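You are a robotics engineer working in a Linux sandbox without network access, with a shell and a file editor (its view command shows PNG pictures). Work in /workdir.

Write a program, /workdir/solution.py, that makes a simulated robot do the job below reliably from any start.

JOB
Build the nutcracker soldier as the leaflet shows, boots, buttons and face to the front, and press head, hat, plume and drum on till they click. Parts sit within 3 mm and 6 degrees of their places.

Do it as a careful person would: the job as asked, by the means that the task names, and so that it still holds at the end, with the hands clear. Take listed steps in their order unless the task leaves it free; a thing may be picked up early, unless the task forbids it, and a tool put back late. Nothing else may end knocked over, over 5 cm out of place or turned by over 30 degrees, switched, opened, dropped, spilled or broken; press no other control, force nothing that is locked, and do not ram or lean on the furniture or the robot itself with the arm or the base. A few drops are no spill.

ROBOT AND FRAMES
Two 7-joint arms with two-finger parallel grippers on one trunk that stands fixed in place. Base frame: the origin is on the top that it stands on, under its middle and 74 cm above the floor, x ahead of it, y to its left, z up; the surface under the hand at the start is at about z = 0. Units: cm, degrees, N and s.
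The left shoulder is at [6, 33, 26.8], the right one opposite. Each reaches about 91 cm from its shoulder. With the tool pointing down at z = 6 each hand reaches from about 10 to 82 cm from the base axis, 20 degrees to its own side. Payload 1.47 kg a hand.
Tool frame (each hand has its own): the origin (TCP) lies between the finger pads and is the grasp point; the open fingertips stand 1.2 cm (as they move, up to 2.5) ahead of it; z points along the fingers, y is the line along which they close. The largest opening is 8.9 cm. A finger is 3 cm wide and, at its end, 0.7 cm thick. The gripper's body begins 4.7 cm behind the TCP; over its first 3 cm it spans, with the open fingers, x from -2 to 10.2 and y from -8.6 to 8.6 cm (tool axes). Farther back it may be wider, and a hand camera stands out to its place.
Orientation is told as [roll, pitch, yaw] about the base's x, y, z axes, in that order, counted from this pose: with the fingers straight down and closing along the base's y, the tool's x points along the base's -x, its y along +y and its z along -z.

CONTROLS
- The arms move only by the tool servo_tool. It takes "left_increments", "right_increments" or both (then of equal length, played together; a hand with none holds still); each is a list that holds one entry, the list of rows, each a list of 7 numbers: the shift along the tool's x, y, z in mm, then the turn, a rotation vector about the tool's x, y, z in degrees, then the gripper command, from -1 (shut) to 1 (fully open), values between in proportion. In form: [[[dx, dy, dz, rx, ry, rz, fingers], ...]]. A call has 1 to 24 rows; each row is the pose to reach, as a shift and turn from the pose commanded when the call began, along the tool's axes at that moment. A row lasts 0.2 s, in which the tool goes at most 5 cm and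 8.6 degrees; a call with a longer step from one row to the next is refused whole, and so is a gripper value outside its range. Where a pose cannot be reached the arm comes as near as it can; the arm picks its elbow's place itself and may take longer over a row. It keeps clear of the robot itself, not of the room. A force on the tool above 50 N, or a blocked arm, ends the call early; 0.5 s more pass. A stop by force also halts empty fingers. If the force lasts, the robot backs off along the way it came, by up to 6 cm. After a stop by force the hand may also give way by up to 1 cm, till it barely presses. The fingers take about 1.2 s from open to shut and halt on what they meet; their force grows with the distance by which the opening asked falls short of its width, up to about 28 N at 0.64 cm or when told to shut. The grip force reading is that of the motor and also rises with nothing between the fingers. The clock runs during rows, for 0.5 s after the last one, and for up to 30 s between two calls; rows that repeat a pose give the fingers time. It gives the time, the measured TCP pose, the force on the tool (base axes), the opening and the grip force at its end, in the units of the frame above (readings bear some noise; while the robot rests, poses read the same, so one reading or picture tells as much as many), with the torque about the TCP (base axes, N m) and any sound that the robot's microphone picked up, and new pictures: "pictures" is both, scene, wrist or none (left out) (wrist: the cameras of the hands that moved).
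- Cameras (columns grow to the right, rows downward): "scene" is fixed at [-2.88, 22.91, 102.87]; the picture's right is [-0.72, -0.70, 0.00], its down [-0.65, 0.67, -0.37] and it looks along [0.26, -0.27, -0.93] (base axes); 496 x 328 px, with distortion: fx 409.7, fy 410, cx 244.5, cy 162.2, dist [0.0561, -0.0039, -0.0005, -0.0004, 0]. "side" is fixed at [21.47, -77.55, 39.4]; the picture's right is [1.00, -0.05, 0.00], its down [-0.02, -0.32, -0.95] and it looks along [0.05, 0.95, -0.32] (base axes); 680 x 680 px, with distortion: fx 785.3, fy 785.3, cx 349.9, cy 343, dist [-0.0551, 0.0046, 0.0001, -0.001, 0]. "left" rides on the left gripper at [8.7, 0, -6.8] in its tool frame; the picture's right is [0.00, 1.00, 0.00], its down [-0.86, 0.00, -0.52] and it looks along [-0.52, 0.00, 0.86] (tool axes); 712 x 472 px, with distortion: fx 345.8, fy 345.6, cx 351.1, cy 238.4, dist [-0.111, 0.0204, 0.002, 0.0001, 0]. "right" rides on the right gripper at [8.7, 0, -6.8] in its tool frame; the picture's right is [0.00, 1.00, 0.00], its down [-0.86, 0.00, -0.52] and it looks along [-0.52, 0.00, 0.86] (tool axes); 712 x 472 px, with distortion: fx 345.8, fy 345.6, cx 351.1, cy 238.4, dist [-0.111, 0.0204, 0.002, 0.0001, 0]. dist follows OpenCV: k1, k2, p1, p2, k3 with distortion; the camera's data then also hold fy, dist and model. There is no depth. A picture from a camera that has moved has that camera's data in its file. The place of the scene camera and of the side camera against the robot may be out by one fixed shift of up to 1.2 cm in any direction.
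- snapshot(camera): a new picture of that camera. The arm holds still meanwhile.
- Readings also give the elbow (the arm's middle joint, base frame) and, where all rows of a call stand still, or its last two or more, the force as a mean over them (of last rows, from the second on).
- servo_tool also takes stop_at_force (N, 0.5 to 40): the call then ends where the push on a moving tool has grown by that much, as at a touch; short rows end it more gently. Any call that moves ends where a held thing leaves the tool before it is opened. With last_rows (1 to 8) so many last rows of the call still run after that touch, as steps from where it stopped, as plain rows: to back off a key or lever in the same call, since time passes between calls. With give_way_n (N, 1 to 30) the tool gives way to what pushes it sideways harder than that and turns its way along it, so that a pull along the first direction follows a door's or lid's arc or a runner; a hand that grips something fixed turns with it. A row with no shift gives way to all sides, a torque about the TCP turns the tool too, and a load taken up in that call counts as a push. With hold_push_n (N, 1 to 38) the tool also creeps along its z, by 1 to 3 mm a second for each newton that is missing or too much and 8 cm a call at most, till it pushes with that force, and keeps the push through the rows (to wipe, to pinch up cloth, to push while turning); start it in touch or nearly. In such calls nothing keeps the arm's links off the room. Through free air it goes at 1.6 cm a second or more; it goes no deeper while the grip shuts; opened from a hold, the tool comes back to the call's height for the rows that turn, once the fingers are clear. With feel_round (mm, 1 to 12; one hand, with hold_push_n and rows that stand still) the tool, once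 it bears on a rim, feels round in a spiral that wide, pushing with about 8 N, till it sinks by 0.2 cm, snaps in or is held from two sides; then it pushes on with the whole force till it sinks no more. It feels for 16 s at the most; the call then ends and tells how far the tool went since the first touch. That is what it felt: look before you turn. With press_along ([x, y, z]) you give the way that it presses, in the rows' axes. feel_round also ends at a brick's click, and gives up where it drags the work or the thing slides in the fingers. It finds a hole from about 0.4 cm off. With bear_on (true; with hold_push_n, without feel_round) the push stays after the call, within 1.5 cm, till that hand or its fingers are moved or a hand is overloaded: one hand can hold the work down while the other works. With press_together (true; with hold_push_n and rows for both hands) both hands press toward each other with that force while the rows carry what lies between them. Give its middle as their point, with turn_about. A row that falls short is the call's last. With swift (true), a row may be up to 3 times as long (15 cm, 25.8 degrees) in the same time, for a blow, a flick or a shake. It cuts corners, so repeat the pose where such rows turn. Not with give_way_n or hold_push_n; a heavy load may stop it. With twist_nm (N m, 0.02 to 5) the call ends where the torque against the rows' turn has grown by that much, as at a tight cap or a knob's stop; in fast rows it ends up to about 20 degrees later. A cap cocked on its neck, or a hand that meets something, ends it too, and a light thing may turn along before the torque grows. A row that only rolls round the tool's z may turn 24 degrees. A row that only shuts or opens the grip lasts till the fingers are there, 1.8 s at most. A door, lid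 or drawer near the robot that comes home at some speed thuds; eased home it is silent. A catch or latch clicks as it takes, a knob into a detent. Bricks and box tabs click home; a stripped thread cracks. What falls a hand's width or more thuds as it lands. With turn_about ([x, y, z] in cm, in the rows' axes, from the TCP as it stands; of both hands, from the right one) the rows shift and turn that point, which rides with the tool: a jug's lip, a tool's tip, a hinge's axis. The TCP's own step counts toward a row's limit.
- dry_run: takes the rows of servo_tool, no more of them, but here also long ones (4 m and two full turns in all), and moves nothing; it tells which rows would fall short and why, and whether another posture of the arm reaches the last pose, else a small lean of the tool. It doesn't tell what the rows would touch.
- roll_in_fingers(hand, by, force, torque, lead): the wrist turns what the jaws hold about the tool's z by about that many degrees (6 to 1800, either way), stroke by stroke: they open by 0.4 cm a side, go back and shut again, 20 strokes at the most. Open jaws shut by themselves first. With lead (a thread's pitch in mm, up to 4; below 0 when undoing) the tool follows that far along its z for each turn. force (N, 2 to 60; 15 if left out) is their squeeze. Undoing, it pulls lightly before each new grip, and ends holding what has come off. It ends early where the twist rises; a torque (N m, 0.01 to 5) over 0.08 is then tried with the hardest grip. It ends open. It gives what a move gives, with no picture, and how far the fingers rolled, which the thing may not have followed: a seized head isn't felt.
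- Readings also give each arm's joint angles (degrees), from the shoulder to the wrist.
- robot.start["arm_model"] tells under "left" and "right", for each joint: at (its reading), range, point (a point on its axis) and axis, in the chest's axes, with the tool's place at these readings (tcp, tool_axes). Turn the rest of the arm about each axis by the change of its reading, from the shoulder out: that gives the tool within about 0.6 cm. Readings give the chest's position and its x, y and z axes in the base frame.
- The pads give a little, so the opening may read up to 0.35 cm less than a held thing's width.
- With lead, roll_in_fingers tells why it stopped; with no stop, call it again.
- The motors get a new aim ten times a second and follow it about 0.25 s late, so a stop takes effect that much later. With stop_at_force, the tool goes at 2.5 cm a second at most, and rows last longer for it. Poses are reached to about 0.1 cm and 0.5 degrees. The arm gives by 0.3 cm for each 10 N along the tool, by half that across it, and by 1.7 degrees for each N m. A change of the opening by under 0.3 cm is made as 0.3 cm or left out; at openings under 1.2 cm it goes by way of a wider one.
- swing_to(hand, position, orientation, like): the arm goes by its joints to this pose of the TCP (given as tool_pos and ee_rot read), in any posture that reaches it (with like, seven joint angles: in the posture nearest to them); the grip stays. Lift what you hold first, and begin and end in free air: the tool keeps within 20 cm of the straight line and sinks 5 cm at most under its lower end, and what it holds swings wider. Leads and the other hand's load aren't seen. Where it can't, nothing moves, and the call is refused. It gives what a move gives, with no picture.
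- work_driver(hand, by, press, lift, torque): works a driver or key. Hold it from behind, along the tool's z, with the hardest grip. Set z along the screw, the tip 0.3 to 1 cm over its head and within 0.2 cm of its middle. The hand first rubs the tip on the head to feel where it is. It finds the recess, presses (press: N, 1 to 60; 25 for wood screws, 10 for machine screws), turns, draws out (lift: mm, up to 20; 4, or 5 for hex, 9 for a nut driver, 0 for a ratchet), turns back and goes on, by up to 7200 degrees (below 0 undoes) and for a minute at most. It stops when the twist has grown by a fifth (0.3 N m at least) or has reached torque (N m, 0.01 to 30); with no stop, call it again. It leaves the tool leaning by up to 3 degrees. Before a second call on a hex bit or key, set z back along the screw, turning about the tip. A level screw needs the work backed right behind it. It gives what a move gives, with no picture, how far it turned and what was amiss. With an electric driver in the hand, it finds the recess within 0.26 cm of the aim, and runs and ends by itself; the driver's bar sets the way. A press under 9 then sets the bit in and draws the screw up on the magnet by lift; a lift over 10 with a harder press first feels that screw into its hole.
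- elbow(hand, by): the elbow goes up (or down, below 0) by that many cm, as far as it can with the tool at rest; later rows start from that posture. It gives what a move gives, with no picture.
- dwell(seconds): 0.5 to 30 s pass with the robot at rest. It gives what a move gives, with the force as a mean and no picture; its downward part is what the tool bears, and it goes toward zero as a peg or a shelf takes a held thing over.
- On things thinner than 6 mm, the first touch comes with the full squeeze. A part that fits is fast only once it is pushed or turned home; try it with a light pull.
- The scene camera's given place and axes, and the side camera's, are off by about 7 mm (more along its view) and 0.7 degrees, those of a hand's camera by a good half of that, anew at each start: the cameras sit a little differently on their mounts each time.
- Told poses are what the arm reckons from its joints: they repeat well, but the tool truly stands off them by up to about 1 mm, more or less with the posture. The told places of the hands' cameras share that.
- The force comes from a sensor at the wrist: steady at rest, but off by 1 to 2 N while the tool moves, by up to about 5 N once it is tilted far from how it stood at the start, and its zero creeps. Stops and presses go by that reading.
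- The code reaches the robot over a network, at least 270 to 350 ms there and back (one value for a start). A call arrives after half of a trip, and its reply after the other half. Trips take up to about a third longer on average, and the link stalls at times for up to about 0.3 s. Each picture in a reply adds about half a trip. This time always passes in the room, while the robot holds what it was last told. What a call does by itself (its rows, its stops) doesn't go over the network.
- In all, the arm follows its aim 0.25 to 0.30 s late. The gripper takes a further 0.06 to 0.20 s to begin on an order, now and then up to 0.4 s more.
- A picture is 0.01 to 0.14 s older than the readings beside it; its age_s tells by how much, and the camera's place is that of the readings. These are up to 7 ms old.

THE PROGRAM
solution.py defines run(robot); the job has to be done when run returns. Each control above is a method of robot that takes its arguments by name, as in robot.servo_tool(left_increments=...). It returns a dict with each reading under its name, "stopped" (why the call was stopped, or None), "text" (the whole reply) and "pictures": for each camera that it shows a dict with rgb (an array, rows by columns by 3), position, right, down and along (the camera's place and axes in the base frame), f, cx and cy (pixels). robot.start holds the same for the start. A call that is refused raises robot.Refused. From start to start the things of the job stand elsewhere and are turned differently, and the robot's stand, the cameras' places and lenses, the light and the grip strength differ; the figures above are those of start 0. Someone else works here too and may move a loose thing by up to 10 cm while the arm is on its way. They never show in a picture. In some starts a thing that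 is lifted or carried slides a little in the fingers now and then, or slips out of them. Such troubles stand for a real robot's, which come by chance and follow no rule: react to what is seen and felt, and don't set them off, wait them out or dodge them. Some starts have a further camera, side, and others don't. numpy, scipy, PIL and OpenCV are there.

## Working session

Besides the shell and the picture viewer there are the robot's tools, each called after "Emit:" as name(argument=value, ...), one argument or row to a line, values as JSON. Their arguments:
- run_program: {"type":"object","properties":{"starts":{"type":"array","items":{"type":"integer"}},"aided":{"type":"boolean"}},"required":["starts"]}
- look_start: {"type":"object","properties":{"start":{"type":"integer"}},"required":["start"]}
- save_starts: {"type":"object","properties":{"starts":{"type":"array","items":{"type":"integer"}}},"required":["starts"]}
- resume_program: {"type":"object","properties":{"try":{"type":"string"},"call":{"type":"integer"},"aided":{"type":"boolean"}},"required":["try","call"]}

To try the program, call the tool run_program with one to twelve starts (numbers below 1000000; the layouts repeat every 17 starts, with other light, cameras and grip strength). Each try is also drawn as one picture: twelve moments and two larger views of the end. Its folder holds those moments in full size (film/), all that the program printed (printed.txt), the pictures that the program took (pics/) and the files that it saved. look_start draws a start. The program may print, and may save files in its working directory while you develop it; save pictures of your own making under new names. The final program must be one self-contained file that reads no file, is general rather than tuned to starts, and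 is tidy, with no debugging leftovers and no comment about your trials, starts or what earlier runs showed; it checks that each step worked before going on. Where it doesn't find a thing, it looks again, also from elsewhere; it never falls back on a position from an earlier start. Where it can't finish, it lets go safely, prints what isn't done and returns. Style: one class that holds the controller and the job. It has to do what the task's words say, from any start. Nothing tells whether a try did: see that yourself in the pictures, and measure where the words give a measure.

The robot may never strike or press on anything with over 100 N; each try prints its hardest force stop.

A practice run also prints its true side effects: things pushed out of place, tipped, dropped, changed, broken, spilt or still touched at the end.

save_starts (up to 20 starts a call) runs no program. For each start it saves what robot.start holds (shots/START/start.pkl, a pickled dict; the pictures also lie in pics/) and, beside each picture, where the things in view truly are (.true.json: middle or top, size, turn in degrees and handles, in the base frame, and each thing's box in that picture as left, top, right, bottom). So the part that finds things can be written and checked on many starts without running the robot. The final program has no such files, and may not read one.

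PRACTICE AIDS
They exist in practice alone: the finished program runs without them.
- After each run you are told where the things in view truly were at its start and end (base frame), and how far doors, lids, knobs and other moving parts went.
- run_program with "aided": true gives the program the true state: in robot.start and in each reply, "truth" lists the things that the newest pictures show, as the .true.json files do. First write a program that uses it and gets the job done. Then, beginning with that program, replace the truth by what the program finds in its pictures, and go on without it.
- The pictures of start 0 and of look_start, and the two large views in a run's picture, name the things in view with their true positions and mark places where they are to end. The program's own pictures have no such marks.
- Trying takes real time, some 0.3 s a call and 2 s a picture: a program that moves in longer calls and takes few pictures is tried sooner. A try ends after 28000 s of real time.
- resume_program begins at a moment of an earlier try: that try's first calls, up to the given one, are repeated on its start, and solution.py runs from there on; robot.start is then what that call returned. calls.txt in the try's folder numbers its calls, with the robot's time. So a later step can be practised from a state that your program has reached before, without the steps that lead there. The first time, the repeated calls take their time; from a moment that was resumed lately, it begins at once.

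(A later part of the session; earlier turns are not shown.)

```bash
cd /workdir/dev && cat p4_job.py
```

```text
    # ------------------------------------------------------------------- keeping track

    def picture(self, hand):
        if hand not in self.state.get("pictures", {}):
            self.state = {**self.state, "pictures": self.call("snapshot", camera=hand)["pictures"]}
        return self.view_from(hand, self.state["pictures"][hand])

    def observe(self, hand):
        """Takes in this hand's newest picture, and notes things that have left their places."""
        view = self.picture(hand)
        self.backdrop([view])
        gain = (view.costs[TABLE] - np.take_along_axis(view.costs, view.behind[None], 0)[0]).clip(-3, 3)
        shown = [(view.owner == number) & ~np.isin(view.behind, (WHITE, SKIN)) for number in range(len(THINGS))]
        for thing, cells in zip(self.things.values(), shown):
            if not (thing.hand or thing.seat or thing.name in REGIONS) and cells.sum() > 250:
                thing.lost |= gain[cells].mean(dtype=float) < -0.5 and self.has_moved(thing, view)
        return view

    def has_moved(self, thing, view):
        """Whether the view shows that a thing is gone from its place, or lies beside it."""
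        self.backdrop([view], skip=[thing.name])
        steps = np.array(list(product(np.arange(-3, 3.1, 0.4) + 0.2, np.arange(-3, 3.1, 0.4) + 0.2, [0])))
        merit, shown = self.likeness(thing.shape, moved_by([thing.pose] * len(steps), steps), [view], 3)
        near = np.abs(steps).max(1) < 0.5
        area = shown[near].mean()
        if area < 100 or merit[near].max() > max(-0.3 * area, merit.max() - 0.4 * area):
            return False
        return merit.max() > 0.3 * area or self.edges_shown(thing, view) < 0.4

    def edges_shown(self, thing, view):
        """The share of a thing's edges that the view shows where they are expected."""
        pose = thing.pose
        share = self.fit([Record(things=[thing], frame=pose, slack=(0.1, 0.1, 0.1, 1, 1, 3))], [view], (4, 2))[0]
        thing.pose = pose
        return share

    def refind(self, thing, views, within):
        """Looks for a thing round its last place; it stays lost if the views do not show it."""
        last = thing.pose
        region = [(max(low, at - within), min(high, at + within)) for (low, high), at in zip(PARTS_REGION, last[:2, 3])]
        self.backdrop(views, skip=[other.name for other in self.stack(thing) + self.lost_things()])
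        poses = self.guesses(thing, views, region)
        if not thing.shape.tilts:
            poses = poses[:1] @ spins(Z, [0, 180])
            poses = poses[[np.argmin(gap(last, poses)[1])]]
        thing.lost, thing.views, thing.studied = not self.choose(thing, poses, views), list(views), False
        if thing.lost:
            self.shift_stack(thing, last)
            return
        for seat in self.free_seats(thing):
            if np.linalg.norm(self.goal(seat)[:3, 3] - thing.pose[:3, 3]) < 0.8 and thing.pose[2, 2] > 0.97:
                thing.seat, thing.fault = seat, 1.0

    def lost_things(self):
        return [thing for thing in self.things.values() if thing.lost]

    def views_of(self, target, headings, slope=55, distance=26, hands=HANDS):
        """Pictures of a place from these headings, by the loaded hand or else the handier one."""
        views = []
        hands = [hand for hand in HANDS if self.load(hand)] or hands
        for heading in headings:
            plans = []
            for hand in hands:
                poses, grid = self.viewpoints(hand, target, heading + np.arange(-45, 46, 15),
                                              (slope, slope + 15), (distance, distance + 5, distance + 12))
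                balls = self.carried_balls(hand)
                costs = np.abs(grid - [heading, slope, distance]) @ [1 / 30, 1 / 15, 1 / 6] + self.parked(hand)
                costs[self.room(poses, balls, enough=2.0) < 1.5] = np.inf
                plans.append(self.cheapest(hand, poses[:, None], costs, balls, self.parked_balls(OTHER[hand])))
            plan = min(filter(None, plans), key=lambda each: each.cost, default=None)
            if plan:
                self.park(OTHER[plan.hand])
                if self.travel(plan.hand, plan, "wrist"):
                    views.append(self.observe(plan.hand))
        return views

    def recover(self):
        """Finds lost things again, near their last places or else anywhere on the table."""
        for thing in self.lost_things():
            views = self.views_of(thing.pose[:3, 3] * [1, 1, 0], (0, 120, 240))
            if len(views) > 1:
                self.refind(thing, views, 13.0)
        if self.lost_things():
            views = self.survey()
            for thing in self.lost_things():
                self.refind(thing, views, 100.0)

    def facing(self, thing):
        """The heading along which a camera looks at a thing's marks."""
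        toward = thing.pose[:3, :3] @ (0.6 * Z - thing.shape.front[0])
        return np.degrees(np.arctan2(toward[1], toward[0]))

    def study(self, thing):
        """Measures closely which way a loose part is turned, from where its marks show."""
        for _ in range(2 * bool(thing.shape.marks)):
            before = thing.pose
            views = self.views_of(transform(before, (0, 0, thing.shape.marks.points[:, 2].mean())),
                                  self.facing(thing) + np.array([-35, 35]), 40, 18)
            thing.lost |= any(self.has_moved(thing, view) for view in views)
            if thing.lost:
                return
            thing.views = views if len(views) > 1 else thing.views + views
            self.fit([self.at_rest(thing)], thing.views, (6, 3))
            self.find_spin(thing, thing.views, self.at_rest)
            if gap(before, thing.pose)[1] < 30:
                break
        thing.studied = True

    def inspect(self, thing, view):
        """Corrects a part's pose with a close view, or notes that it is not there."""
        thing.lost |= self.has_moved(thing, view)
        if not thing.lost:
            thing.views = thing.views[-7:] + [view]
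            self.fit([self.at_rest(thing)], thing.views, (4, 2))

    def held(self, thing, slack=TAKEN):
        """A held part, with its slack across the pads, along the closing line and along its axis."""
        tool, axis = self.tool(thing.hand), thing.pose[:3, 2]
        pads = transform(tool, (0, 0, fingertip(thing.shape.width) - 1.2))
        middle = thing.pose[:3, 3] + axis * (axis @ (pads - thing.pose[:3, 3]))
        across = unit(np.cross(tool[:3, 1], axis))
        return Record(things=[thing], frame=frame(across, np.cross(axis, across), axis, middle), slack=slack)

    def measure_grip(self, thing):
        """Measures how a part that was just taken sits in the fingers, which may have rolled it."""
        view = self.picture(thing.hand)
        self.backdrop([view])
        share = self.fit([self.held(thing, TAKEN * [1, 1, 1, 1, 1, 0.01])], [view], (6, 3))[0]
        eye = transform(inverse(thing.pose), self.camera(view)[:3, 3]) - [0, 0, thing.shape.holds[0]]
        front, easy = thing.shape.front
        if angle_between(eye, front) < 1.3 * easy:
            share = self.find_spin(thing, [view], self.held)
        if share > 0.6:
            thing.taken = inverse(self.tool(thing.hand)) @ thing.pose
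        self.note('grip', untwist(inverse(thing.grip) @ thing.taken))
        self.check_grip(thing, view)

    def check_grip(self, thing, view):
        """Measures whether a part has slid in the fingers, unless other things hide much of it."""
        tool, shown = self.tool(thing.hand), []
        for skip in (THINGS, [thing.name]):
            self.backdrop([view], skip)
            shown.append(self.likeness(thing.shape, thing.pose[None], [view])[1][0])
        if shown[1] < 0.7 * shown[0]:
            self.note('hidden', '%.2f' % (shown[1] / shown[0]))
            return
        before = thing.pose = tool @ thing.taken
        firm, pivot = self.held(thing, FIRM), self.held(thing).frame
        share = self.fit([firm], [view], (4, 3, 2))[0]
        thing.grip = inverse(tool) @ thing.pose
        self.note('firm', '%.2f %.0f' % (share, firm.score), untwist(inverse(thing.taken) @ thing.grip))
        for scales in [(1.0, 0.4, 0.15), (3.0, 1.5, 0.6, 0.2)] * int(share < 0.85):
            steps = np.zeros(6)
            for scale in scales:
                steps = steps + np.insert(self.random.normal(size=(200, 6)), 0, 0, axis=0) * SLIPPED * scale
                poses = np.array([pivot @ twist(step) @ inverse(pivot) @ before for step in steps])
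                merit, area = self.likeness(thing.shape, poses, [view], 2)
                best = np.argmax(merit / (area + 0.3 * shown[1] + 1) - 0.02 * np.sum((steps / SLIPPED / scales[0]) ** 2, 1))
                steps = steps[best]
            thing.pose = poses[best]
            loose = self.held(thing, SLIPPED)
            found = self.fit([loose], [view], (6, 3, 2))[0]
            if found > max(share + 0.12, 0.6) and loose.score > firm.score + 10:
                self.note('SLID', '%.2f %.0f' % (found, loose.score), untwist(inverse(before) @ thing.pose))
                thing.grip = thing.taken = inverse(tool) @ thing.pose
                share, firm = found, loose
            if share > 0.65:
                break
        thing.pose = tool @ thing.grip

    def check_base(self, seat, view):
        """Measures where the base of a seat stands; tells whether it was seen.

        From above the figure hides its plinth, so there it is only shifted, not turned.
        """
        base = self.things[seat.base]
        if not base.seat:
            return self.fit([self.at_rest(base)], [view], (8, 4, 2))[0] > 0.45
        shares = [self.fit([Record(things=self.stack(thing), frame=base.pose, slack=(give, give, 0.004, 0.02, 0.02, 0.02))],
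                           [view], reaches)[0]
                  for thing, give, reaches in ((self.things["plinth"], 0.2, (8, 4)), (base, 0.05, (4, 2)))]
        self.note('base', np.array(shares))
        return max(shares) > 0.45

    def survey_views(self, hand, stations):
        views = []
        self.park(OTHER[hand])
        for x, y, heading in stations:
            pose = shift(x, y, 36) @ turn(Z, heading) @ TOOL_DOWN
            plan = self.cheapest(hand, pose[None, None], np.zeros(1), self.carried_balls(hand),
                                 self.robot_balls(OTHER[hand]))
            if plan and self.travel(hand, plan, "wrist"):
                views.append(self.picture(hand))
        return views

    def survey(self):
        """Pictures of the whole table, from each hand in turn."""
        stations = np.array([(24, 14, 0), (28, 24, 90), (32, 22, 180), (28, 32, 270)])
        return self.survey_views("left", stations) + self.survey_views("right", stations * [1, -1, -1])

    # --------------------------------------------------------------- planning a transfer

    def goal(self, seat):
        return self.things[seat.base].pose @ seat.offset if seat.base else seat.offset

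    def way_out(self, seat):
        return self.goal(seat)[:3, :3] @ seat.way if seat.base else Z

    def tightness(self, tools, thing, wider, least):
        """A cost for each tool pose (..., 4, 4) by the room round a hand that opens at a part."""
        width = thing.shape.width
        closed = hand_balls(width)
        balls = np.vstack([hand_balls(width + wider), closed[closed[:, 2] > fingertip(width) - 0.5]])
        room = self.room(tools, balls, skip=[thing.name])
        return np.where(room > least, np.maximum(0.9 - room, 0) + 5 * np.maximum(0.25 - room, 0), np.inf)

    def pick_paths(self, thing, tools):
        """For grasps (n, 4, 4): look from above, come in along the fingers, grip and lift."""
        balls = hand_balls(thing.shape.width + GAPE)
        back = tools @ shift(z=-7.0)
        lowest = (transform(back, balls[:, :3])[..., 2] - balls[:, 3]).min(-1)
        look = moved_by(back, np.outer(np.maximum(11 - lowest, 0.5), Z))
        return np.stack([look, back, tools @ shift(z=-3.0), tools, moved_by(tools, 4 * Z)], 1)

    def place_paths(self, seat, tools):
        """For the tool's poses (n, 4, 4) at a seat: look, hover, push home and draw back."""
        goal = self.goal(seat)
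        way = self.way_out(seat)
        outward = unit((goal[:3, 3] - transform(self.things["plinth"].pose, (0, 0.8, 0))) * [1, 1, 0])
        aside = 1.2 * outward * (seat.base == "plinth" and abs(seat.offset[0, 3]) > 1)
        hover = moved_by(tools, (seat.depth + 0.4) * way)
        look = moved_by(hover, 2.4 * Z + aside + 4.0 * way * [1, 1, 0])
        return np.stack([look, hover, tools, tools @ shift(z=-6.0)], 1)

    def path_costs(self, hand, thing, paths, wider):
        """What it costs this arm to follow paths (n, k, 4, 4) while the other one is parked."""
        balls = hand_balls(thing.shape.width + wider)
        cost = np.full(len(paths), np.inf)
        clear = self.room(densify(paths, 3.5, 15.0), balls, skip=[thing.name]).min(1) > 0.05
        if clear.any():
            cost[clear] = self.assess(hand, paths[clear], balls, self.parked_balls(OTHER[hand]))[0]
        for failed_hand, tool in self.failures:
            distance, angle = gap(tool, paths[:, -2])
            cost += 2.0 * (failed_hand == hand) * (distance < 2) * (angle < 20)
        return cost

    def plan_transfer(self, thing, seats):
        """The best hand, grasp and seat for a part, or None if no single grasp will do."""
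        grasps, own = grasp_choices(thing.shape, thing.pose)
        poses = [thing.pose] + [self.goal(seat) for seat in seats]
        costs, usable = np.full((len(poses),) + own.shape, np.inf), np.isfinite(own)
        costs[0][usable] = own[usable] + self.tightness(poses[0] @ grasps[usable], thing, GAPE, 0.12)
        usable = np.isfinite(costs[0])
        index, pairs, twirls = np.arange(costs.size).reshape(costs.shape), [], []
        for stage, seat in enumerate(seats, 1):
            free = seat.any_spin or (thing.shape.turns_freely and seat.base)
            wanted = np.broadcast_to(usable.any(1, keepdims=True), own.shape) if free else usable
            costs[stage][wanted] = self.tightness(poses[stage] @ grasps[wanted], thing, RELEASE, 0.12)
            twirls += [(stage, twirl) for twirl in range(len(AZIMUTHS) if free else 1)]
        for stage, twirl in twirls:
            both = np.stack([index[0], np.roll(index[stage], twirl, axis=1)], -1)
            best = costs.ravel()[both].sum(-1).argmin(-1)
            pairs.append(np.take_along_axis(both, best[..., None, None], 2).reshape(-1, 2))
        pairs = np.vstack(pairs)
        pairs = pairs[np.isfinite(costs.ravel()[pairs].sum(1))]
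        strain = np.full((2, costs.size), np.nan)
        resting_hand = np.array([[0.4 * self.parked(hand)] for hand in HANDS])
        while len(pairs):
            total = (costs.ravel() + np.nan_to_num(strain, nan=0.5, posinf=np.inf))[:, pairs].sum(2) + resting_hand
            side, best = np.unravel_index(total.argmin(), total.shape)
            if np.isinf(total[side, best]):
                break
            if not np.isnan(strain[side, pairs[best]]).any():
                return Record(hand=HANDS[side], cost=total[side, best], seat=seats[pairs[best, 1] // own.size - 1],
                              grasp=grasps.reshape(-1, 4, 4)[pairs[best, 0]])
            queue = pairs[np.argsort(total[side])[:np.isfinite(total[side]).sum()]].ravel()
            queue = np.array(list(dict.fromkeys(queue[np.isnan(strain[side, queue])]))[:48])
            for stage in np.unique(queue // own.size):
                some = queue[queue // own.size == stage]
                tools = poses[stage] @ grasps.reshape(-1, 4, 4)[some % own.size]
                paths = self.place_paths(seats[stage - 1], tools) if stage else self.pick_paths(thing, tools)
                strain[side, some] = self.path_costs(HANDS[side], thing, paths, RELEASE if stage else GAPE)
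        return None

    def open_spots(self, thing):
        """The freest place of the table on either side of the robot."""
        places = np.stack(np.meshgrid(np.arange(16, 46, 2), np.arange(-24, 37, 2), [2.0]), -1).reshape(-1, 3)
        room = distance_to(self.obstacles([thing.name]) + STAND, places, 15.0) - 0.05 * np.abs(places[:, 0] - 28)
        best = [np.argmax(room - 100 * (side * places[:, 1] < 0)) for side in (1, -1)]
        return [shift(*places[k, :2]) for k in best if room[k] > thing.shape.height / 2 + 2]

    def stands(self, thing):
        """Seats in which a part can stand upright to be gripped anew: the rack, or the table."""
        if thing.kind not in RACK_HOLES:
            return [seat_on(None, spot, 0.3, any_spin=True) for spot in self.open_spots(thing)]
        y, z = RACK_HOLES[thing.kind]
        seats = [seat_on("rack", shift(x, y, z), RACK_TOP - z, any_spin=True) for x in (-3, 3)]
        mouths = np.array([transform(self.goal(seat), (0, 0, seat.depth + 1)) for seat in seats])
        return [seat for seat, room in zip(seats, distance_to(self.obstacles(["rack"]), mouths)) if room > 2.5]

    def beds(self, thing):
        """Seats in which a part that lies is laid down again in the open, at any heading."""
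        spin = np.degrees(np.arctan2(*thing.pose[2, :2]))
        poses = resting(thing.shape, np.array([(0, 0, 0, tilt, spin) for tilt in range(75, 106)], float))
        lying = poses[transform(poses, (0, 0, thing.shape.height / 2))[:, 2].argmin()]
        return [seat_on(None, spot @ heading @ lying, 0.3)
                for spot in self.open_spots(thing) for heading in spins(Z, np.arange(0, 360, 45))]

    def plan_from(self, thing, pose, seats):
        """What it would cost to take a part from this pose to one of the seats."""
        actual, thing.pose = thing.pose, pose
        plan = self.plan_transfer(thing, seats)
        thing.pose = actual
        return plan.cost if plan else np.inf

    def plan_step(self, thing, seats):
        """The next transfer of a part: to one of its seats, or to where it can be gripped anew."""
        plans = [self.plan_transfer(thing, seats)]
        if plans[0] and plans[0].cost < 5.5:
            return plans[0]
        stands = self.stands(thing)
        plans.append(self.plan_transfer(thing, stands))
        if plans[1]:
            plans[1].cost += 3.5
        elif not plans[0] and abs(thing.pose[2, 2]) < 0.97:
            for bed in self.beds(thing):
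                plans.append(self.plan_transfer(thing, [bed]))
                if plans[-1]:
                    plans[-1].cost += min(self.plan_from(thing, bed.offset, seats),
                                          self.plan_from(thing, bed.offset, stands) + 3.5)
        return min((plan for plan in plans if plan and np.isfinite(plan.cost)),
                   key=lambda plan: plan.cost, default=None)

    def first_of(self, parts, seats):
        """Which of two like parts goes first, and into which seat, so that both go most easily."""
        if len(parts) == 1:
            return parts[0], seats
        options = []
        for (first, second), (mine, other) in product((parts, parts[::-1]), (seats, seats[::-1])):
            actual, cost = first.pose, min(self.plan_from(first, first.pose, [mine]), 9)
            if cost == 9 and not self.plan_transfer(first, self.stands(first)):
                cost = 20
            first.pose = self.goal(mine)
            options.append((cost + min(self.plan_from(second, second.pose, [other]), 9), first, [mine]))
            first.pose = actual
        return min(options, key=lambda option: option[0])[1:]
```

```bash
cd /workdir/dev && cat p5_do.py
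```

```text
    # ---------------------------------------------------------------------------- taking

    def start_of(self, hand, paths, costs):
        """Goes to the start of the best of these paths, for a picture; gives its index or None."""
        self.park(OTHER[hand])
        plan = self.cheapest(hand, paths, costs, self.carried_balls(hand), self.robot_balls(OTHER[hand]))
        return plan.index if plan and self.travel(hand, plan, "wrist") else None

    def back_off(self, hand, distance):
        self.move(hand, [self.aim[hand] @ shift(z=-distance)], pace=1.0)

    def take(self, thing, plan):
        """Grips a part as planned; tells whether it is in the hand."""
        hand, width, planned = plan.hand, thing.shape.width, thing.pose @ plan.grasp
        self.set_fingers(hand, width + GAPE)
        if self.start_of(hand, self.pick_paths(thing, planned[None]), np.zeros(1)) is None:
            self.failures.append((hand, planned))
            return False
        self.inspect(thing, self.observe(hand))
        distance, angle = gap(planned, thing.pose @ plan.grasp)
        self.note('inspect', '%.2f %.1f' % (distance, angle), [t.name for t in self.lost_things()])
        if self.lost_things() or distance > 0.4 or angle > 6:
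            return False
        path = self.pick_paths(thing, (thing.pose @ plan.grasp)[None])[0]
        self.move(hand, path[1:3], pace=2.5, pictures="wrist")
        thing.lost = self.has_moved(thing, self.picture(hand))
        if thing.lost:
            self.note('moved late')
            self.back_off(hand, 4.0)
            return False
        if self.move(hand, path[3:4], pace=0.5, stop_at_force=6) and self.arrived(hand, path[3]):
            self.set_fingers(hand, 0.0)
            if -0.45 < self.opening(hand) - width < 0.3:
                thing.hand, thing.views, thing.studied = hand, [], False
                thing.grip = thing.taken = self.centred(thing)
                return True
            self.set_fingers(hand, width + GAPE)
        self.note('take failed', self.opening(hand))
        self.back_off(hand, 7.0)
        self.failures.append((hand, planned))
        thing.lost = not thing.seat
        return False

    def centred(self, thing):
        """A part's place in the hand once the fingers have pushed its axis to their middle."""
        into_tool = inverse(self.tool(thing.hand))
        found = into_tool @ self.held(thing).frame
        axis = unit(found[:3, 2] * [1, 0, 1])
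        wanted = frame(np.cross(Y, axis), Y, axis, found[:3, 3] * [1, 0, 1])
        return wanted @ inverse(found) @ into_tool @ thing.pose

    def let_go(self, thing, pose):
        """Opens the hand that holds a part, which then stands at this pose, and draws back."""
        hand, thing.hand = thing.hand, None
        self.shift_stack(thing, pose)
        self.set_fingers(hand, thing.shape.width + RELEASE)
        self.back_off(hand, 6.0)

    # --------------------------------------------------------------------------- placing

    def short_of(self, thing, seat):
        """How far a part still is from home, along its joint."""
        joint = (0, 0, thing.shape.joint)
        return self.way_out(seat) @ (transform(thing.pose, joint) - transform(self.goal(seat), joint))

    def carry_to(self, thing, seats):
        """Carries a held part to over the handiest of the seats; gives it and the part's turn in it."""
        hand, options, paths, costs = thing.hand, [], [], []
        for seat in seats:
            twirls = spins(Z, AZIMUTHS if seat.any_spin or (thing.shape.turns_freely and seat.base) else [0])
            tools = self.goal(seat) @ twirls @ inverse(thing.grip)
            options += [(seat, twirl) for twirl in twirls]
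            paths += list(self.place_paths(seat, tools))
            costs += list(self.tightness(tools, thing, RELEASE, 0.0))
        index = self.start_of(hand, np.array(paths), np.array(costs)) if options else None
        return None if index is None or not thing.hand else options[index]

    def line_up(self, thing, seat, twirl, offset):
        """Brings a held part just before its seat by sight; gives the tool's pose for it at home."""
        hand = thing.hand
        for look in range(4):
            view = self.observe(hand)
            self.check_grip(thing, view)
            seen = not seat.base or self.check_base(seat, view)
            home = moved_by(self.goal(seat) @ twirl @ inverse(thing.grip), offset)
            hover = self.place_paths(seat, home[None])[0, 1]
            self.note('line', seen, untwist(inverse(self.goal(seat) @ twirl) @ thing.pose), untwist(inverse(thing.taken) @ thing.grip))
            if not seen or self.tightness(home, thing, RELEASE, -0.1) == np.inf:
                return None
            distance, angle = gap(self.aim[hand], hover)
            if look and distance < 0.07 and angle < 1.5:
                break
            if not (self.move(hand, [hover], pace=0.6, pictures="wrist", stop_at_force=5) and thing.hand):
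                return None
        return home

    def lower_in(self, thing, seat, home):
        """Lowers a held part into its joint; tells whether it went in."""
        hand, rest = thing.hand, self.force(thing.hand)
        for height, force in ((seat.depth - 0.45, 3), (-0.1, 4)):
            self.move(hand, [moved_by(home, height * Z)], pace=0.15, stop_at_force=force)
            self.note('in', untwist(inverse(home) @ self.tool(hand)), self.force(hand) - rest, '%.2f' % self.short_of(thing, seat))
            if not thing.hand or self.short_of(thing, seat) > max(seat.depth - 0.3, 0.5):
                return False
        return True

    def slide_in(self, thing, seat, home):
        """Slides an arm's peg into the coat, watching that the figure does not give way instead.

        Tells whether it went in far enough to hold. Pulling a tight peg out again would lift the coat.
        """
        hand, coat, way, rest = thing.hand, self.things[seat.base], self.way_out(seat), self.force(thing.hand)
        upright, foot = coat.pose, self.things["plinth"].pose @ shift(0, 0.8, PLINTH_TOP)
        for left in (1.2, 0.8, 0.35, -0.1):
            self.move(hand, [moved_by(home, left * way)], pace=0.15, pictures="wrist", stop_at_force=5)
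            if not thing.hand:
                break
            view = self.picture(hand)
            self.backdrop([view])
            self.fit([Record(things=[coat], frame=foot, slack=(0.05, 0.05, 0.02, 0.5, 2.0, 0.1))], [view], (20, 10, 4, 2))
            short = self.short_of(thing, seat)
            self.note('slide', left, '%.2f' % short, untwist(inverse(upright) @ coat.pose), self.force(hand) - rest)
            if short - left > 0.33:
                break
        coat.pose = upright
        if thing.hand and 0.2 < short < 1.0:
            self.move(hand, [moved_by(home, short * way)], pace=0.15)
        return bool(thing.hand) and short < 1.0

    def press(self, hand, home, most):
        """Presses down, from a touch near the tool's home pose, till a click; tells if there was one."""
        snaps, rest = self.snaps, self.force(hand)
        for _ in range(9):
            offset = self.tool(hand)[:3, 3] - home[:3, 3]
            if self.snaps > snaps or self.force(hand)[2] - rest[2] > most or offset[2] < -0.8:
                break
            self.move(hand, [moved_by(self.aim[hand], [*(-0.7 * offset[:2]), -0.17])], pace=0.1)
            self.note('press', self.tool(hand)[:3, 3] - home[:3, 3], self.force(hand) - rest, self.state.get('heard'))
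        self.move(hand, [moved_by(home, (self.tool(hand)[2, 3] - home[2, 3] + 0.05) * Z)], pace=0.3)
        return self.snaps > snaps

    def put(self, thing, seats):
        """Puts a held part into one of the seats and lets go; tells whether that worked."""
        hand, chosen = thing.hand, self.carry_to(thing, seats)
        if not chosen:
            return False
        (seat, twirl), snaps = chosen, self.snaps
        sideways = thing.kind == "arm" and seat.base == "coat"
        for offset in ARM_OFFSETS if sideways else PEG_OFFSETS:
            home = self.line_up(thing, seat, twirl, self.things["plinth"].pose[:3, :3] @ offset)
            if home is None:
                return False
            if (self.slide_in if sideways else self.lower_in)(thing, seat, home):
                break
            self.move(hand, self.place_paths(seat, home[None])[0, 1:2], pace=0.3, pictures="wrist")
            if not thing.hand:
                return False
        else:
            return False
        if seat.clicks and thing.shape.turns_freely and self.snaps == snaps:
            self.press(hand, home, 13)
        if not thing.hand:
            return False
        thing.clicked, short = seat.clicks and self.snaps > snaps, self.short_of(thing, seat)
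        self.let_go(thing, moved_by(self.goal(seat) @ twirl, short * (short > 0.2) * self.way_out(seat)))
        if any(seat is each for each in STEPS[thing.kind]):
            thing.seat, thing.fault, thing.corrections = seat, 0.0, 0
        else:
            thing.lost = True
        return True

    def set_down(self, thing):
        """Lowers a held part onto the table in the open, as it hangs, and lets go."""
        hand, balls = thing.hand, self.carried_balls(thing.hand)
        tools = spins(Z, AZIMUTHS) @ self.tool(hand)
        tools[:, :3, 3] = 0
        tools[:, 2, 3] = (balls[:, 3] - transform(tools, balls[:, :3])[..., 2]).max(-1)
        tools = np.reshape([spot @ tools for spot in self.open_spots(thing)], (-1, 4, 4))
        paths = np.stack([moved_by(tools, 3 * Z), moved_by(tools, 0.5 * Z)], 1)
        self.start_of(hand, paths, np.where(self.room(paths[:, 1], balls) > 0.2, 0.0, np.inf))
        height = (transform(self.tool(hand), balls[:, :3])[:, 2] - balls[:, 3]).min()
        self.move(hand, [moved_by(self.aim[hand], -(height + 0.3) * Z)], pace=0.4, stop_at_force=3)
        if thing.hand:
            self.let_go(thing, shift(*thing.pose[:2, 3]))
        thing.seat, thing.lost = None, True

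    def deliver(self, thing, seat):
        """Lifts a gripped part and puts it into a seat, or else down in a safe place."""
        hand = thing.hand
        self.move(hand, [moved_by(self.aim[hand], 4 * Z)], pace=1.0, pictures="wrist")
        if thing.hand:
            self.measure_grip(thing)
        for _ in range(2):
            if not thing.hand or self.put(thing, [seat]):
                return
            self.note('put failed')
            if thing.hand:
                self.move(hand, [moved_by(self.aim[hand], 1.5 * self.way_out(seat) + 3 * Z)], pace=1.0)
                self.audit(self.things["plinth"])
                self.recover()
        self.failures.append((hand, self.goal(seat) @ inverse(thing.grip)))
        if thing.hand and not self.put(thing, self.stands(thing)) and thing.hand:
            self.set_down(thing)

    def press_with_fingertips(self, thing):
        """Presses a part home from above."""
        height, opening = PRESS_AT[thing.kind]
        tools = (thing.pose @ shift(z=height) @ spins(Z, AZIMUTHS) @ TOOL_DOWN @ shift(z=-fingertip(opening)))
        paths = np.stack([moved_by(tools, 4 * Z), moved_by(tools, 0.8 * Z), tools], 1)
        balls = hand_balls(opening)
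        room = self.room(tools, balls, skip=[thing.name])
        costs = np.where(room > 0.2, -room, np.inf)
        plans = [self.cheapest(hand, paths, costs, balls, self.parked_balls(OTHER[hand])) for hand in HANDS]
        plan = min(filter(None, plans), key=lambda each: each.cost + self.parked(each.hand), default=None)
        if plan:
            hand, snaps = plan.hand, self.snaps
            self.set_fingers(hand, opening)
            if self.start_of(hand, plan.path[None], np.zeros(1)) is not None:
                self.move(hand, plan.path[1:2], pace=1.0, stop_at_force=4)
                self.move(hand, plan.path[2:], pace=0.15, stop_at_force=3)
                thing.clicked = self.snaps > snaps or self.press(hand, plan.path[2], 30)
                self.shift_stack(thing, moved_by(thing.pose, -thing.clicked * self.short_of(thing, thing.seat) * Z))
                self.back_off(hand, 5.0)

    def straighten(self, thing):
        """Grips a part that is in its seat, and turns and pushes it to its place."""
        seat, plan = thing.seat, self.plan_transfer(thing, [thing.seat])
        if plan and self.take(thing, plan):
            twirl = turn(Z, self.deviation(thing)[2] * thing.shape.turns_freely)
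            pose = moved_by(self.goal(seat) @ twirl, seat.clicks * self.short_of(thing, seat) * Z)
            home = moved_by(pose @ inverse(thing.grip), 0.07 * Z)
            self.move(plan.hand, [home], pace=0.3, stop_at_force=8)
            self.move(plan.hand, [moved_by(home, -0.15 * self.way_out(seat))], pace=0.15, stop_at_force=6)
            if thing.hand:
                self.let_go(thing, pose)

    # ------------------------------------------------------------------------- the job

    def audit(self, thing):
        """Looks at the figure from its front and measures a part, or for the plinth all parts."""
        plinth = self.things["plinth"]
        whole, front = thing is plinth, np.degrees(np.arctan2(*plinth.pose[1::-1, 1]))
        target = transform(thing.pose, (0, 0, 10.0 if whole else min(thing.shape.height / 2, 2.5)))
        views = self.views_of(target, front + np.array([-25, 25]), 35, 27 if whole else 20)
        if not views:
            return
        self.backdrop(views)
        plinth.lost = self.fit([self.at_rest(plinth)], views, (8, 4, 2))[0] < 0.4
        for part in [] if plinth.lost else self.stack(plinth)[1:]:
            if part.seat and (whole or part is thing or (thing.seat and part.name == thing.seat.base)):
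                self.measure(part, views)

    def deviation(self, part):
        """How a seated part is off its place: the shift of its joint, its tilt and its spin."""
        joint = shift(z=part.shape.joint)
        off = inverse(self.goal(part.seat) @ joint) @ part.pose @ joint
        return off[:3, 3], angle_between(off[:3, 2], Z), np.degrees(np.arctan2(off[1, 0], off[0, 0]))

    def measure(self, part, views):
        """Finds what share of its tolerance a seated part is off its place, or that it is gone."""
        goal, fits = self.goal(part.seat), []
        for pose in [part.pose] + [goal] * int(np.linalg.norm(self.deviation(part)[0]) > 0.15):
            self.shift_stack(part, pose)
            fits.append((self.fit([self.at_rest(part)], views, (8, 4, 2))[0], part.pose))
        share, pose = max(fits, key=lambda each: each[0])
        self.shift_stack(part, pose)
        if part.kind in ("leg", "head") and not part.clicked:
            share = self.find_spin(part, views, self.at_rest)
        if share < 0.45 and any(self.has_moved(part, view) for view in views):
            self.note('gone', part.name, share)
            for rider in self.stack(part):
                rider.seat, rider.clicked, rider.lost = None, False, True
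            return
        away, tilt, spin = self.deviation(part)
        waits = part.seat.clicks and not part.clicked
        part.fault = max(np.linalg.norm(away * [1, 1, not waits]) / 0.3,
                         np.hypot(tilt, spin * (not part.shape.turns_freely)) / 6)
        part.views = list(views) if self.needs_work(part) else []
        self.note('audit', part.name, '%.2f' % share, away, 't %.1f s %.1f' % (tilt, spin * (not part.shape.turns_freely)), '%.2f' % part.fault)
        if part.fault < 0.8 and not self.needs_work(part):
            self.shift_stack(part, goal @ turn(Z, spin))

    def crooked(self, part):
        """Whether a seated part is worth a correction. The parts that others are lined up with
        are set closely while they can still be reached, and so is the head before it clicks."""
        next_one = {"leg": "coat", "coat": "head", "head": "hat"}.get(part.kind)
        limit = 0.8 if not next_one or self.things[next_one].seat else 0.45
        return part.fault > limit and part.corrections < 3 and not part.clicked

    def needs_work(self, part):
        return not part.seat or self.crooked(part) or (part.seat.clicks and not part.clicked and part.corrections < 6)

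    def work_on(self, thing, seats):
        """Does the next thing that this part needs."""
        if not thing.seat:
            if not thing.studied:
                self.study(thing)
            plan = None if thing.lost else self.plan_step(thing, seats)
            self.note('plan', plan and (plan.hand, plan.seat.base, round(plan.cost, 1), untwist(plan.grasp)))
            if plan and self.take(thing, plan):
                self.deliver(thing, plan.seat)
        else:
            (self.straighten if self.crooked(thing) else self.press_with_fingertips)(thing)
            thing.corrections += 1
        if thing.seat:
            self.audit(thing)

    def look_round(self):
        for hand in HANDS:
            self.move(hand, [moved_by(self.aim[hand], max(37 - self.aim[hand][2, 3], 0.1) * Z)])
        views = self.survey()
        self.find_all(views)
        for _ in range(3):
            if self.lost_things():
                views = []
                self.recover()
            top = transform(self.things["plinth"].pose, (0, 0, PLINTH_TOP))
            for hand in HANDS:
                views += self.views_of(top, (0, 180), 80, 14, [hand]) + self.views_of(top, (45,), 35, 20, [hand])
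            if not self.lost_things():
                break
        self.calibrate(views, (8, 4, 2, 2))
        self.note('mount', *[untwist(inverse(CAMERA_MOUNT) @ self.mount[hand]) for hand in HANDS])

    def next_part(self):
        """The first part in the leaflet's order that needs work, with the seats it may take."""
        for kind in STEPS:
            parts = [thing for thing in self.things.values() if thing.kind == kind and self.needs_work(thing)]
            for part in parts:
                if part.seat:
                    return part, [part.seat]
            if parts:
                return self.first_of(parts, self.free_seats(parts[0]))
        return None, []

    def build(self):
        checked = False
        for _ in range(24):
            self.checkpoint('next')
            self.recover()
            thing, seats = self.next_part()
            if not thing and checked:
                break
            checked = not thing
            if checked:
                self.audit(self.things["plinth"])
                continue
            for _ in range(8):
                self.checkpoint(thing.name)
                self.work_on(thing, seats)
                self.recover()
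                if thing.hand or not self.needs_work(thing):
                    break
            if not thing.seat:
                break
        for hand in HANDS:
            self.park(hand)
        missing = [thing.name for thing in self.things.values() if thing.kind in STEPS and (not thing.seat or thing.fault > 1 or thing.clicked != thing.seat.clicks)]
        print("Not done: " + ", ".join(missing) if missing else "The soldier is built.")
```

```bash
cd /workdir/dev && cat dev.py mk.sh stub.py bak.sh ed.py; ls; cat res.py; cat tt.py; cat q5.py; cat q6.py
```

```text
from core import *
import pickle,time,sys,os,glob,traceback,warnings; warnings.simplefilter('ignore')
np.set_printoptions(precision=2,suppress=True,linewidth=220)
ALLSEATS=[s for v in STEPS.values() for s in v]
class Dev(Builder):
    def __init__(s,robot):
        super().__init__(robot); s.log=open('log.pkl','wb'); s.first=robot.start; pickle.dump(('start',{k:v for k,v in robot.start.items() if k!='pictures'}),s.log); s.tag='survey'; s.n=0; s.out=open('notes.txt','w'); s.t0=time.time()
    def note(s,*a):
        a=[x if not isinstance(x,tuple) else ' '.join(map(str,x)) for x in a]
        print('%d %.0f'%(s.n,s.state['clock']),s.tag,*a,file=s.out,flush=True)
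    def call(s,control,**a):
        s.n+=1
        try: r=super().call(control,**a)
        except s.robot.Refused as e: s.note('REFUSED',control,e,{k:np.round(v,1) for k,v in a.items() if k in('position','orientation','like')}); raise
        pickle.dump((s.tag,dict(r,n=s.n,args=(control,a),belief={k:(t.pose,t.hand) for k,t in s.things.items()},mount=dict(s.mount))),s.log); s.log.flush()
        if r.get('stopped'): s.note('STOP',r['stopped'][:70] if 'as was asked' not in r['stopped'] else 'touch')
        if r.get('heard'): s.note('HEARD',r['heard'])
        return r
    def recover(s):
        if s.lost_things():
            s.note('recover',[t.name for t in s.lost_things()]); super().recover(); s.note('still lost',[t.name for t in s.lost_things()])
    def checkpoint(s,tag):
        s.tag=tag
        T={k:{a:(v if a!='seat' or v is None else [i for i,x in enumerate(ALLSEATS) if x is v][0]) for a,v in vars(t).items() if a not in('shape','views')} for k,t in s.things.items()}
        pickle.dump((T,s.mount,s.asked,s.aim),open('cp%d.pkl'%s.n,'wb'))
    def restore(s,folder,n):
        T,s.mount,s.asked,s.aim=pickle.load(open(f'{folder}/cp{n}.pkl','rb')); s.n=n
        for k,t in T.items():
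            vars(s.things[k]).update(t,studied=False)
            if t['seat'] is not None: s.things[k].seat=ALLSEATS[t['seat']]
def run(robot,Dev=Dev):
    resumed=robot.start['clock']>0
    if resumed:
        folder,n=open('/workdir/dev/resume.txt').read().split(); folder='/workdir/runs/'+folder; now=robot.start
        b=Dev(Record(start=pickle.load(open(folder+'/start.pkl','rb')))); b.robot=robot; b.state=now; b.restore(folder,int(n)); pickle.dump(b.first,open('start.pkl','wb'))
    else: b=Dev(robot); pickle.dump(robot.start,open('start.pkl','wb'))
    try:
        if not resumed: b.look_round()
        b.build()
    except Exception: print(traceback.format_exc()[-900:])
    finally:
        import resource; print('real %.0f cpu %.0f mem %.0f'%(time.time()-b.t0,time.process_time(),resource.getrusage(0).ru_maxrss/1e3))
cd /workdir/dev; cat p0_head.py p0b_shapes.py p1_class.py p2_motion.py p3_vision.py p4_job.py p5_do.py > core.py
import sys
sys.path.insert(0,'/workdir/dev')
from dev import run
d=/workdir/bak/$(date +%d_%H%M%S); mkdir -p $d; cp /workdir/dev/*.py /workdir/dev/*.sh $d
def sub(f,a,b,n=1):
    s=open(f).read(); assert a in s,(f,a); open(f,'w').write(s.replace(a,b,n))
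def between(f,a,b,new):
    s=open(f).read(); i=s.index(a); j=s.index(b,i) if b else len(s); open(f,'w').write(s[:i]+new+s[j:])
__pycache__
bak.sh
c1.py
c2.py
c3.py
c4.py
cal0.pkl
cal14.pkl
cal15.pkl
cal16.pkl
cal2.pkl
cal3.pkl
cal4.pkl
cal9.pkl
core.py
dev.py
dims.py
e1.py
e2.py
e3.py
e4.py
e5.py
ed.py
ex.py
full.py
lay0.pkl
lay1.pkl
lay10.pkl
lay11.pkl
lay12.pkl
lay13.pkl
lay14.pkl
lay15.pkl
lay16.pkl
lay2.pkl
lay3.pkl
lay4.pkl
lay5.pkl
lay6.pkl
lay8.pkl
lay9.pkl
lg.py
mem.py
mem2.py
mk.sh
mont.py
notes.txt
o1
o2
p0_head.py
p0b_shapes.py
p1_class.py
p2_motion.py
p3_vision.py
p4_job.py
p5_do.py
q1.py
q2.py
q3.py
q4.py
q5.py
q6.py
q7.py
res.py
resume.txt
rows.pkl
rp.py
shapes0.py
stub.py
survey.py
t1.py
t10.py
t11.py
t12.py
t13.py
t14.py
t15.py
t16.py
t17.py
t2.py
t3.py
t4.py
t5.py
t6.py
t7.py
t8.py
t9.py
te.py
tm.py
tour.py
tp.py
tq.py
tq2.py
tq3.py
tr.py
tr2.py
truth.py
tt.py
tv.py
tva.sh
vis0.py
x1.py
x2.py
"""final truth of a run, judged in the plinth's frame"""
from rp import *
def judge(run):
    L=loadp(run); T={}
    for t,r in L[1:]:
        seen={}
        for q in r.get('truth') or []: seen.setdefault(kind_of(q['name']),[]).append(q)
        for k,v in seen.items():
            if k and len(v)>=(2 if k in('leg','arm') else 1): T[k]=v
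    P=T['plinth'][0]; F=shift(*P['centre'][:2])@turn(Z,P['yaw']); G={'plinth':F}; out=[]
    for k,seats in STEPS.items():
        for s in seats:
            G[k]=g=G[s.base]@s.offset; c=transform(g,[*OFF.get(k,(0,0)),SHAPES[k].height/2])
            q=min(T[k],key=lambda q:np.linalg.norm(c-q['centre'])); d=F[:3,:3].T@(q['centre']-c)
            y=0 if SHAPES[k].turns_freely else wrap(q['yaw']-np.degrees(np.arctan2(g[1,0],g[0,0])))
            if np.linalg.norm(d)>.17 or abs(y)>1.5 or q['tilt']>1: out.append('%s%s y%.0f t%.0f'%(k,np.round(d,1),y,q['tilt']))
    N=open(f'/workdir/runs/{run}/notes.txt').read()
    ev={w:N.count(w) for w in ('SLID','DROPPED','recover','put failed','take failed','gone','REFUSED','thud','snap') if N.count(w)}
    print(run,'n%d t%.0f'%(L[-1][1]['n'],[r['clock'] for _,r in L[1:] if 'clock' in r][-1]),ev,'; '.join(out))
if __name__=='__main__':
    for a in sys.argv[1:]:
        for f in sorted(glob.glob(f'/workdir/runs/{a}*')): judge(os.path.basename(f))
from rp import *
run=sys.argv[1]; L=loadp(run); names=sys.argv[2].replace('_',' ').split(','); a,z=int(sys.argv[3]),int(sys.argv[4])
for _,r in L[1:]:
    if a<=r['n']<=z and r.get('pictures') and 'truth' in r:
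        o=str(r['n'])
        for k in names:
            if r['belief'][k][0] is None: continue
            t=Record(name=k,pose=r['belief'][k][0],shape=SHAPES[k.split()[-1]]); q=compare(t,r['truth'])
            if q: o+=' | %s%s d%s y%.0f (t%.0f)'%(k[-5:],'*' if r['belief'][k][1] else '',np.round(q[0],2),q[1],q[3]['tilt'])
        print(o)
from rp import *
import re
# every peg insertion: attempts, and belief-minus-truth of part and base at the hover pictures
for run in sorted(glob.glob('/workdir/runs/%s*'%sys.argv[1])):
    run=os.path.basename(run); L=loadp(run); R={r['n']:r for t,r in L[1:]}; N=[l for l in open(f'/workdir/runs/{run}/notes.txt')]
    seq=[];cur=None
    for l in N:
        m=re.match(r'(\d+) \d+ (.*?) (in|line|put failed|audit|plan)\b ?(.*)',l)
        if not m or 'STOP' in l: continue
        n,name,w,rest=int(m[1]),m[2],m[3],m[4]
        if w in('put failed','audit','plan'):
            if cur and cur['s']: cur['end']=w; seq.append(cur)
            cur=None; continue
        cur=cur or dict(name=name,s=[],e=[])
        if w=='in': cur['s'].append(float(rest.split()[-1]))
        elif n+1 in R and 'truth' in R[n]:
            B=R[n+1]['belief']; t=Record(name=name,shape=SHAPES[name.split()[-1]]); h=B[name][1]
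            if not h: continue
            b=Builder.__new__(Builder); b.state=R[n]; T0=b.tool(h); b.state=R[n+1] if 'left_tool_pos' in R[n+1] else R[n]; t.pose=T0@inverse(b.tool(h))@B[name][0]
            q=compare(t,R[n]['truth']); p=compare(Record(name='plinth',shape=SHAPES['plinth'],pose=B['plinth'][0]),R[n]['truth'])
            if q and p: cur['e'].append(np.r_[q[0][:2],p[0][:2],q[3]['tilt'],q[1]])
    for c in seq:
        k=sum(s>1 for s in c['s'])
        if k>=int(sys.argv[2]) and c['e']: e=np.mean(c['e'],0); print(run[4:],'%-9s miss %2d %s part err %s base err %s tilt %.1f yaw %.1f  h %s'%(c['name'],k,'FAIL' if c['end']=='put failed' else '    ',e[:2],e[2:4],e[4],e[5],np.median([s for s in c['s'] if s>1]) if k else ''))
    print(run[4:],'misses',[sum(s>1 for s in c['s']) for c in seq])
from rp import *
import re
rows=[]
for run in sorted(glob.glob('/workdir/runs/%s*'%sys.argv[1])):
    run=os.path.basename(run); L=loadp(run); R={r['n']:r for t,r in L[1:]}; k=0; prev=None; seq=0
    for l in open(f'/workdir/runs/{run}/notes.txt'):
        m=re.match(r'(\d+) \d+ (.*?) (in|plan|put failed) (.*)',l+' ')
        if not m or 'STOP' in l: continue
        if m[3]!='in': k=0; seq+=1; continue
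        n,name,h=int(m[1]),m[2],float(l.split()[-1]); kind=name.split()[-1]
        if prev==n-1: continue
        prev=n; B=R[n]['belief']; p=B[name][0]
        S=[(B[s.base][0]@s.offset,s.base) for s in STEPS[kind]]+([(B['rack'][0]@shift(x,*RACK_HOLES[kind]),'rack') for x in(-3,3)] if kind in RACK_HOLES else [])
        g,base=min(S,key=lambda s:np.linalg.norm(s[0][:2,3]-p[:2,3])); d=p[:2,3]-g[:2,3]
        if np.linalg.norm(d)>1 or kind=='arm' or (kind=='coat' and h>1.28): continue
        b=Builder.__new__(Builder); b.state=R[n]; T=b.tool(B[name][1]); fx=unit(T[:2,0]+T[:2,2]*0.001) if abs(T[2,0])<.9 else unit(T[:2,2]); cam=unit(transform(T,CAMERA_MOUNT[:3,3])[:2]-p[:2,3])
        rows.append((run[9:],seq,kind,base,k,d@cam,cam[0]*d[1]-cam[1]*d[0],h)); k+=1
pickle.dump(rows,open('rows.pkl','wb'))
import matplotlib; matplotlib.use('Agg')
```

```bash
cd /workdir/dev && sh bak.sh; export OMP_NUM_THREADS=1 OPENBLAS_NUM_THREADS=1; python3 q5.py 014 2 2>&1 | tail -50; cat rp.py | head -60; grep -h " in \[" ../runs/014_start2/notes.txt | head -60
```

```text
start1 coat      miss 13 FAIL part err [ 0.02 -0.01] base err [-0.02  0.01] tilt 0.5 yaw -49.9  h 1.37
start1 coat      miss 13 FAIL part err [ 0.02 -0.02] base err [-0.02  0.02] tilt 0.5 yaw -49.9  h 1.38
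start1 drum      miss  3      part err [-0.05 -0.06] base err [-0.02 -0.02] tilt 0.2 yaw 0.0  h 1.19
start1 misses [0, 0, 0, 0, 13, 13, 0, 0, 0, 0, 0, 0, 3]
start14 other leg miss 13 FAIL part err [-0.01 -0.04] base err [ 0.   -0.04] tilt 0.0 yaw -0.7  h 1.16
start14 other leg miss  2      part err [-0.01 -0.05] base err [ 0.   -0.02] tilt 0.0 yaw -0.6  h 1.1400000000000001
start14 drum      miss 13 FAIL part err [0.06 0.02] base err [ 0.01 -0.01] tilt 0.3 yaw 0.0  h 1.21
start14 drum      miss  4      part err [-0.07 -0.06] base err [ 0.01 -0.  ] tilt 1.9 yaw 0.0  h 1.09
start14 misses [13, 2, 0, 0, 0, 0, 0, 0, 0, 1, 13, 4]
start15 misses [0, 0, 0, 0, 0, 0, 0, 1]
start16 other leg miss  4      part err [ 0.01 -0.01] base err [ 0.01 -0.02] tilt 0.2 yaw 0.1  h 1.205
start16 drum      miss 13 FAIL part err [0.03 0.05] base err [0.05 0.02] tilt 0.8 yaw 0.0  h 1.2
start16 misses [0, 4, 0, 0, 1, 0, 0, 0, 0, 13, 0]
start2 misses [0, 0, 0, 0, 0, 0, 1, 0]
start3 other leg miss 13 FAIL part err [-0.01 -0.03] base err [-0.01  0.  ] tilt 0.1 yaw 0.2  h 1.19
start3 one leg   miss 13 FAIL part err [-0.02 -0.05] base err [0.01 0.01] tilt 0.4 yaw -2.4  h 1.16
start3 coat      miss 13 FAIL part err [0.02 0.02] base err [ 0.   -0.03] tilt 0.1 yaw -60.6  h 1.33
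start3 coat      miss 13 FAIL part err [0.02 0.02] base err [ 0.01 -0.03] tilt 0.2 yaw -60.6  h 1.35
start3 drum      miss  3      part err [0.03 0.01] base err [-0.01 -0.08] tilt 0.0 yaw 0.0  h 1.2
start3 misses [0, 13, 0, 13, 1, 13, 13, 0, 0, 0, 0, 0, 1, 3]
start4 staff     miss  4      part err [ 0.2  -0.02] base err [0.03 0.  ] tilt 0.0 yaw 0.0  h 1.1549999999999998
start4 misses [0, 0, 0, 0, 0, 0, 4, 0]
start6 one leg   miss  3      part err [ 0.07 -0.01] base err [0.01 0.01] tilt 0.5 yaw -2.4  h 1.12
start6 staff     miss  4      part err [0.06 0.12] base err [-0.01  0.02] tilt 0.1 yaw 0.0  h 1.1400000000000001
start6 misses [3, 0, 0, 0, 0, 0, 0, 0, 4, 0]
start8 one leg   miss  8      part err [0.01 0.02] base err [-0.   -0.01] tilt 1.0 yaw -0.7  h 1.1549999999999998
start8 misses [8]
start9 other leg miss  4      part err [0.   0.05] base err [ 0.1  -0.03] tilt 0.0 yaw -2.1  h 1.18
start9 plume     miss  2      part err [-0.01  0.07] base err [0.06 0.04] tilt 1.2 yaw 0.0  h 1.07
start9 staff     miss  7      part err [0.03 0.06] base err [0.03 0.03] tilt 0.9 yaw 0.0  h 1.16
start9 misses [0, 4, 0, 0, 0, 0, 2, 7, 0]
"""replay helpers: builder with beliefs as logged after call n"""
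from dev import *
from tv import compare,overlay,scene,kind_of,centre,OFF
from mont import mont,loadp
def at(run,n,L=None):
    L=L or loadp(run); b=Builder(Record(start=pickle.load(open(f'/workdir/runs/{run}/start.pkl','rb'))))
    r=[r for t,r in L[1:] if r['n']==n][0]; last=[r for t,r in L[1:] if r['n']<=n and 'left_tool_pos' in r][-1]
    b.state={**last,'pictures':r.get('pictures',{})}; b.mount=dict(r['mount'])
    cps=sorted(int(f.split('cp')[-1][:-4]) for f in glob.glob(f'/workdir/runs/{run}/cp*.pkl')); cp=[c for c in cps if c<n]
    if cp:
        for k,t in pickle.load(open(f'/workdir/runs/{run}/cp{cp[-1]}.pkl','rb'))[0].items():
            if t['seat'] is not None: b.things[k].seat=ALLSEATS[t['seat']]
    for k,(p,h) in r['belief'].items():
        t=b.things[k]; t.pose=p; t.hand=h
        if h: t.grip=inverse(b.tool(h))@p
    V=[b.view_from(h,p) for h,p in b.state['pictures'].items()]
    return b,(V[0] if V else None),r
def crop(b,v,im,point,half=70,scale=3):
    s=transform(inverse(b.camera(v)),point); c=to_pixels(v,s[:2]/s[2]); M=np.array([[scale,0,scale*(half-c[0])],[0,scale,scale*(half-c[1])]])
    return cv2.warpAffine(im,M,(2*half*scale,)*2,flags=cv2.INTER_CUBIC),M
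def shot(b,v,point,names=None,half=70,scale=3,gamma=.7):
    im,M=crop(b,v,(255*(v.rgb/255)**gamma).astype('u1'),point,half,scale); sc=scene(b)+v.robot
    for t in b.things.values():
        if t.pose is None or names is not None and t.name not in names: continue
        e=model_edges(placed(t.shape.solids,t.pose),sc,v,b.camera(v))
        for p in to_pixels(v,e.spots)@M[:,:2].T+M[:,2]: cv2.circle(im,(int(p[0]*16),int(p[1]*16)),16,(0,255,255),-1,cv2.LINE_AA,4)
    return im
if __name__=='__main__':
    run,name=sys.argv[1],sys.argv[2].replace('_',' '); L=loadp(run); ims=[]; lab=[]
    half=int(os.environ.get('H',75))
    for n in sys.argv[3:]:
        b,v,r=at(run,int(n),L); t=b.things[name]; c=transform(t.pose,(0,0,float(os.environ.get('Z',t.shape.height/2))))
        ims.append(shot(b,v,c,None if not os.environ.get('RAW') else [],half,max(1,round(230/half)))); q=compare(t,r['truth']) if 'truth' in r else None
        lab.append(n+(' d%s y%.0f t%.0f'%(np.round(q[0],2),q[1],q[2]) if q else ''))
    mont(ims,min(4,len(ims)),labels=lab)
47 187 other leg in [ 0.7  -0.01 -0.44 -0.01  0.19  0.01] [-0.1  0.  -0.2] 0.83
48 189 other leg in [ 0.06 -0.01 -0.03 -0.11  0.19  0.01] [-0.2  0.7  0.3] 0.07
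72 269 one leg in [-0.02 -0.05 -0.84 -0.09 -0.04  0.06] [-0.5  0.2 -0.4] 0.84
73 271 one leg in [-0.03 -0.03 -0.07 -0.09 -0.04  0.06] [-0.5  0.1  0.6] 0.07
103 367 coat in [ 0.   -0.04 -0.87 -0.09  0.01  0.08] [ 0.1  0.3 -0.2] 0.87
104 370 coat in [-0.06  0.01 -0.02 -0.09  0.02  0.18] [0.  0.6 1. ] 0.02
171 571 head in [ 0.9  -0.   -0.23  0.15 -0.15  0.09] [-0.1 -0.3  1.6] 0.92
172 572 head in [ 0.76 -0.01 -0.18  0.15 -0.25  0.09] [ 0.2 -0.4 -0.8] 0.77
208 670 hat in [-0.02 -0.02 -0.8  -0.01  0.1   0.12] [0.4 0.  0. ] 0.80
209 672 hat in [ 0.07 -0.01 -0.17 -0.01  0.1   0.12] [-0.1  0.2  1. ] 0.17
229 728 plume in [ 0.01 -0.06 -0.79 -0.1   0.08  0.18] [-0.2 -0.3 -0.1] 0.79
230 730 plume in [ 0.01 -0.01 -0.17 -0.1   0.07 -0.32] [-0.2 -0.4  0.7] 0.17
248 777 staff in [-0.59  0.03 -0.93 -0.01 -0.02 -0.08] [-0.5 -0.7  0.3] 1.10
251 783 staff in [-0.4   0.   -0.7   0.12 -0.03  0.29] [-0.1 -0.2 -0.3] 0.81
252 786 staff in [ 0.04 -0.01  0.06  0.12 -0.03  0.29] [ 0.1 -0.2  0.1] -0.06
270 835 drum in [-0.42  0.   -0.74 -0.12 -0.17 -0.2 ] [-0.2  0.2  0.2] 0.86
271 838 drum in [-0.05  0.03 -0.16 -0.12 -0.07 -0.2 ] [-0.5  0.   1.2] 0.17
```

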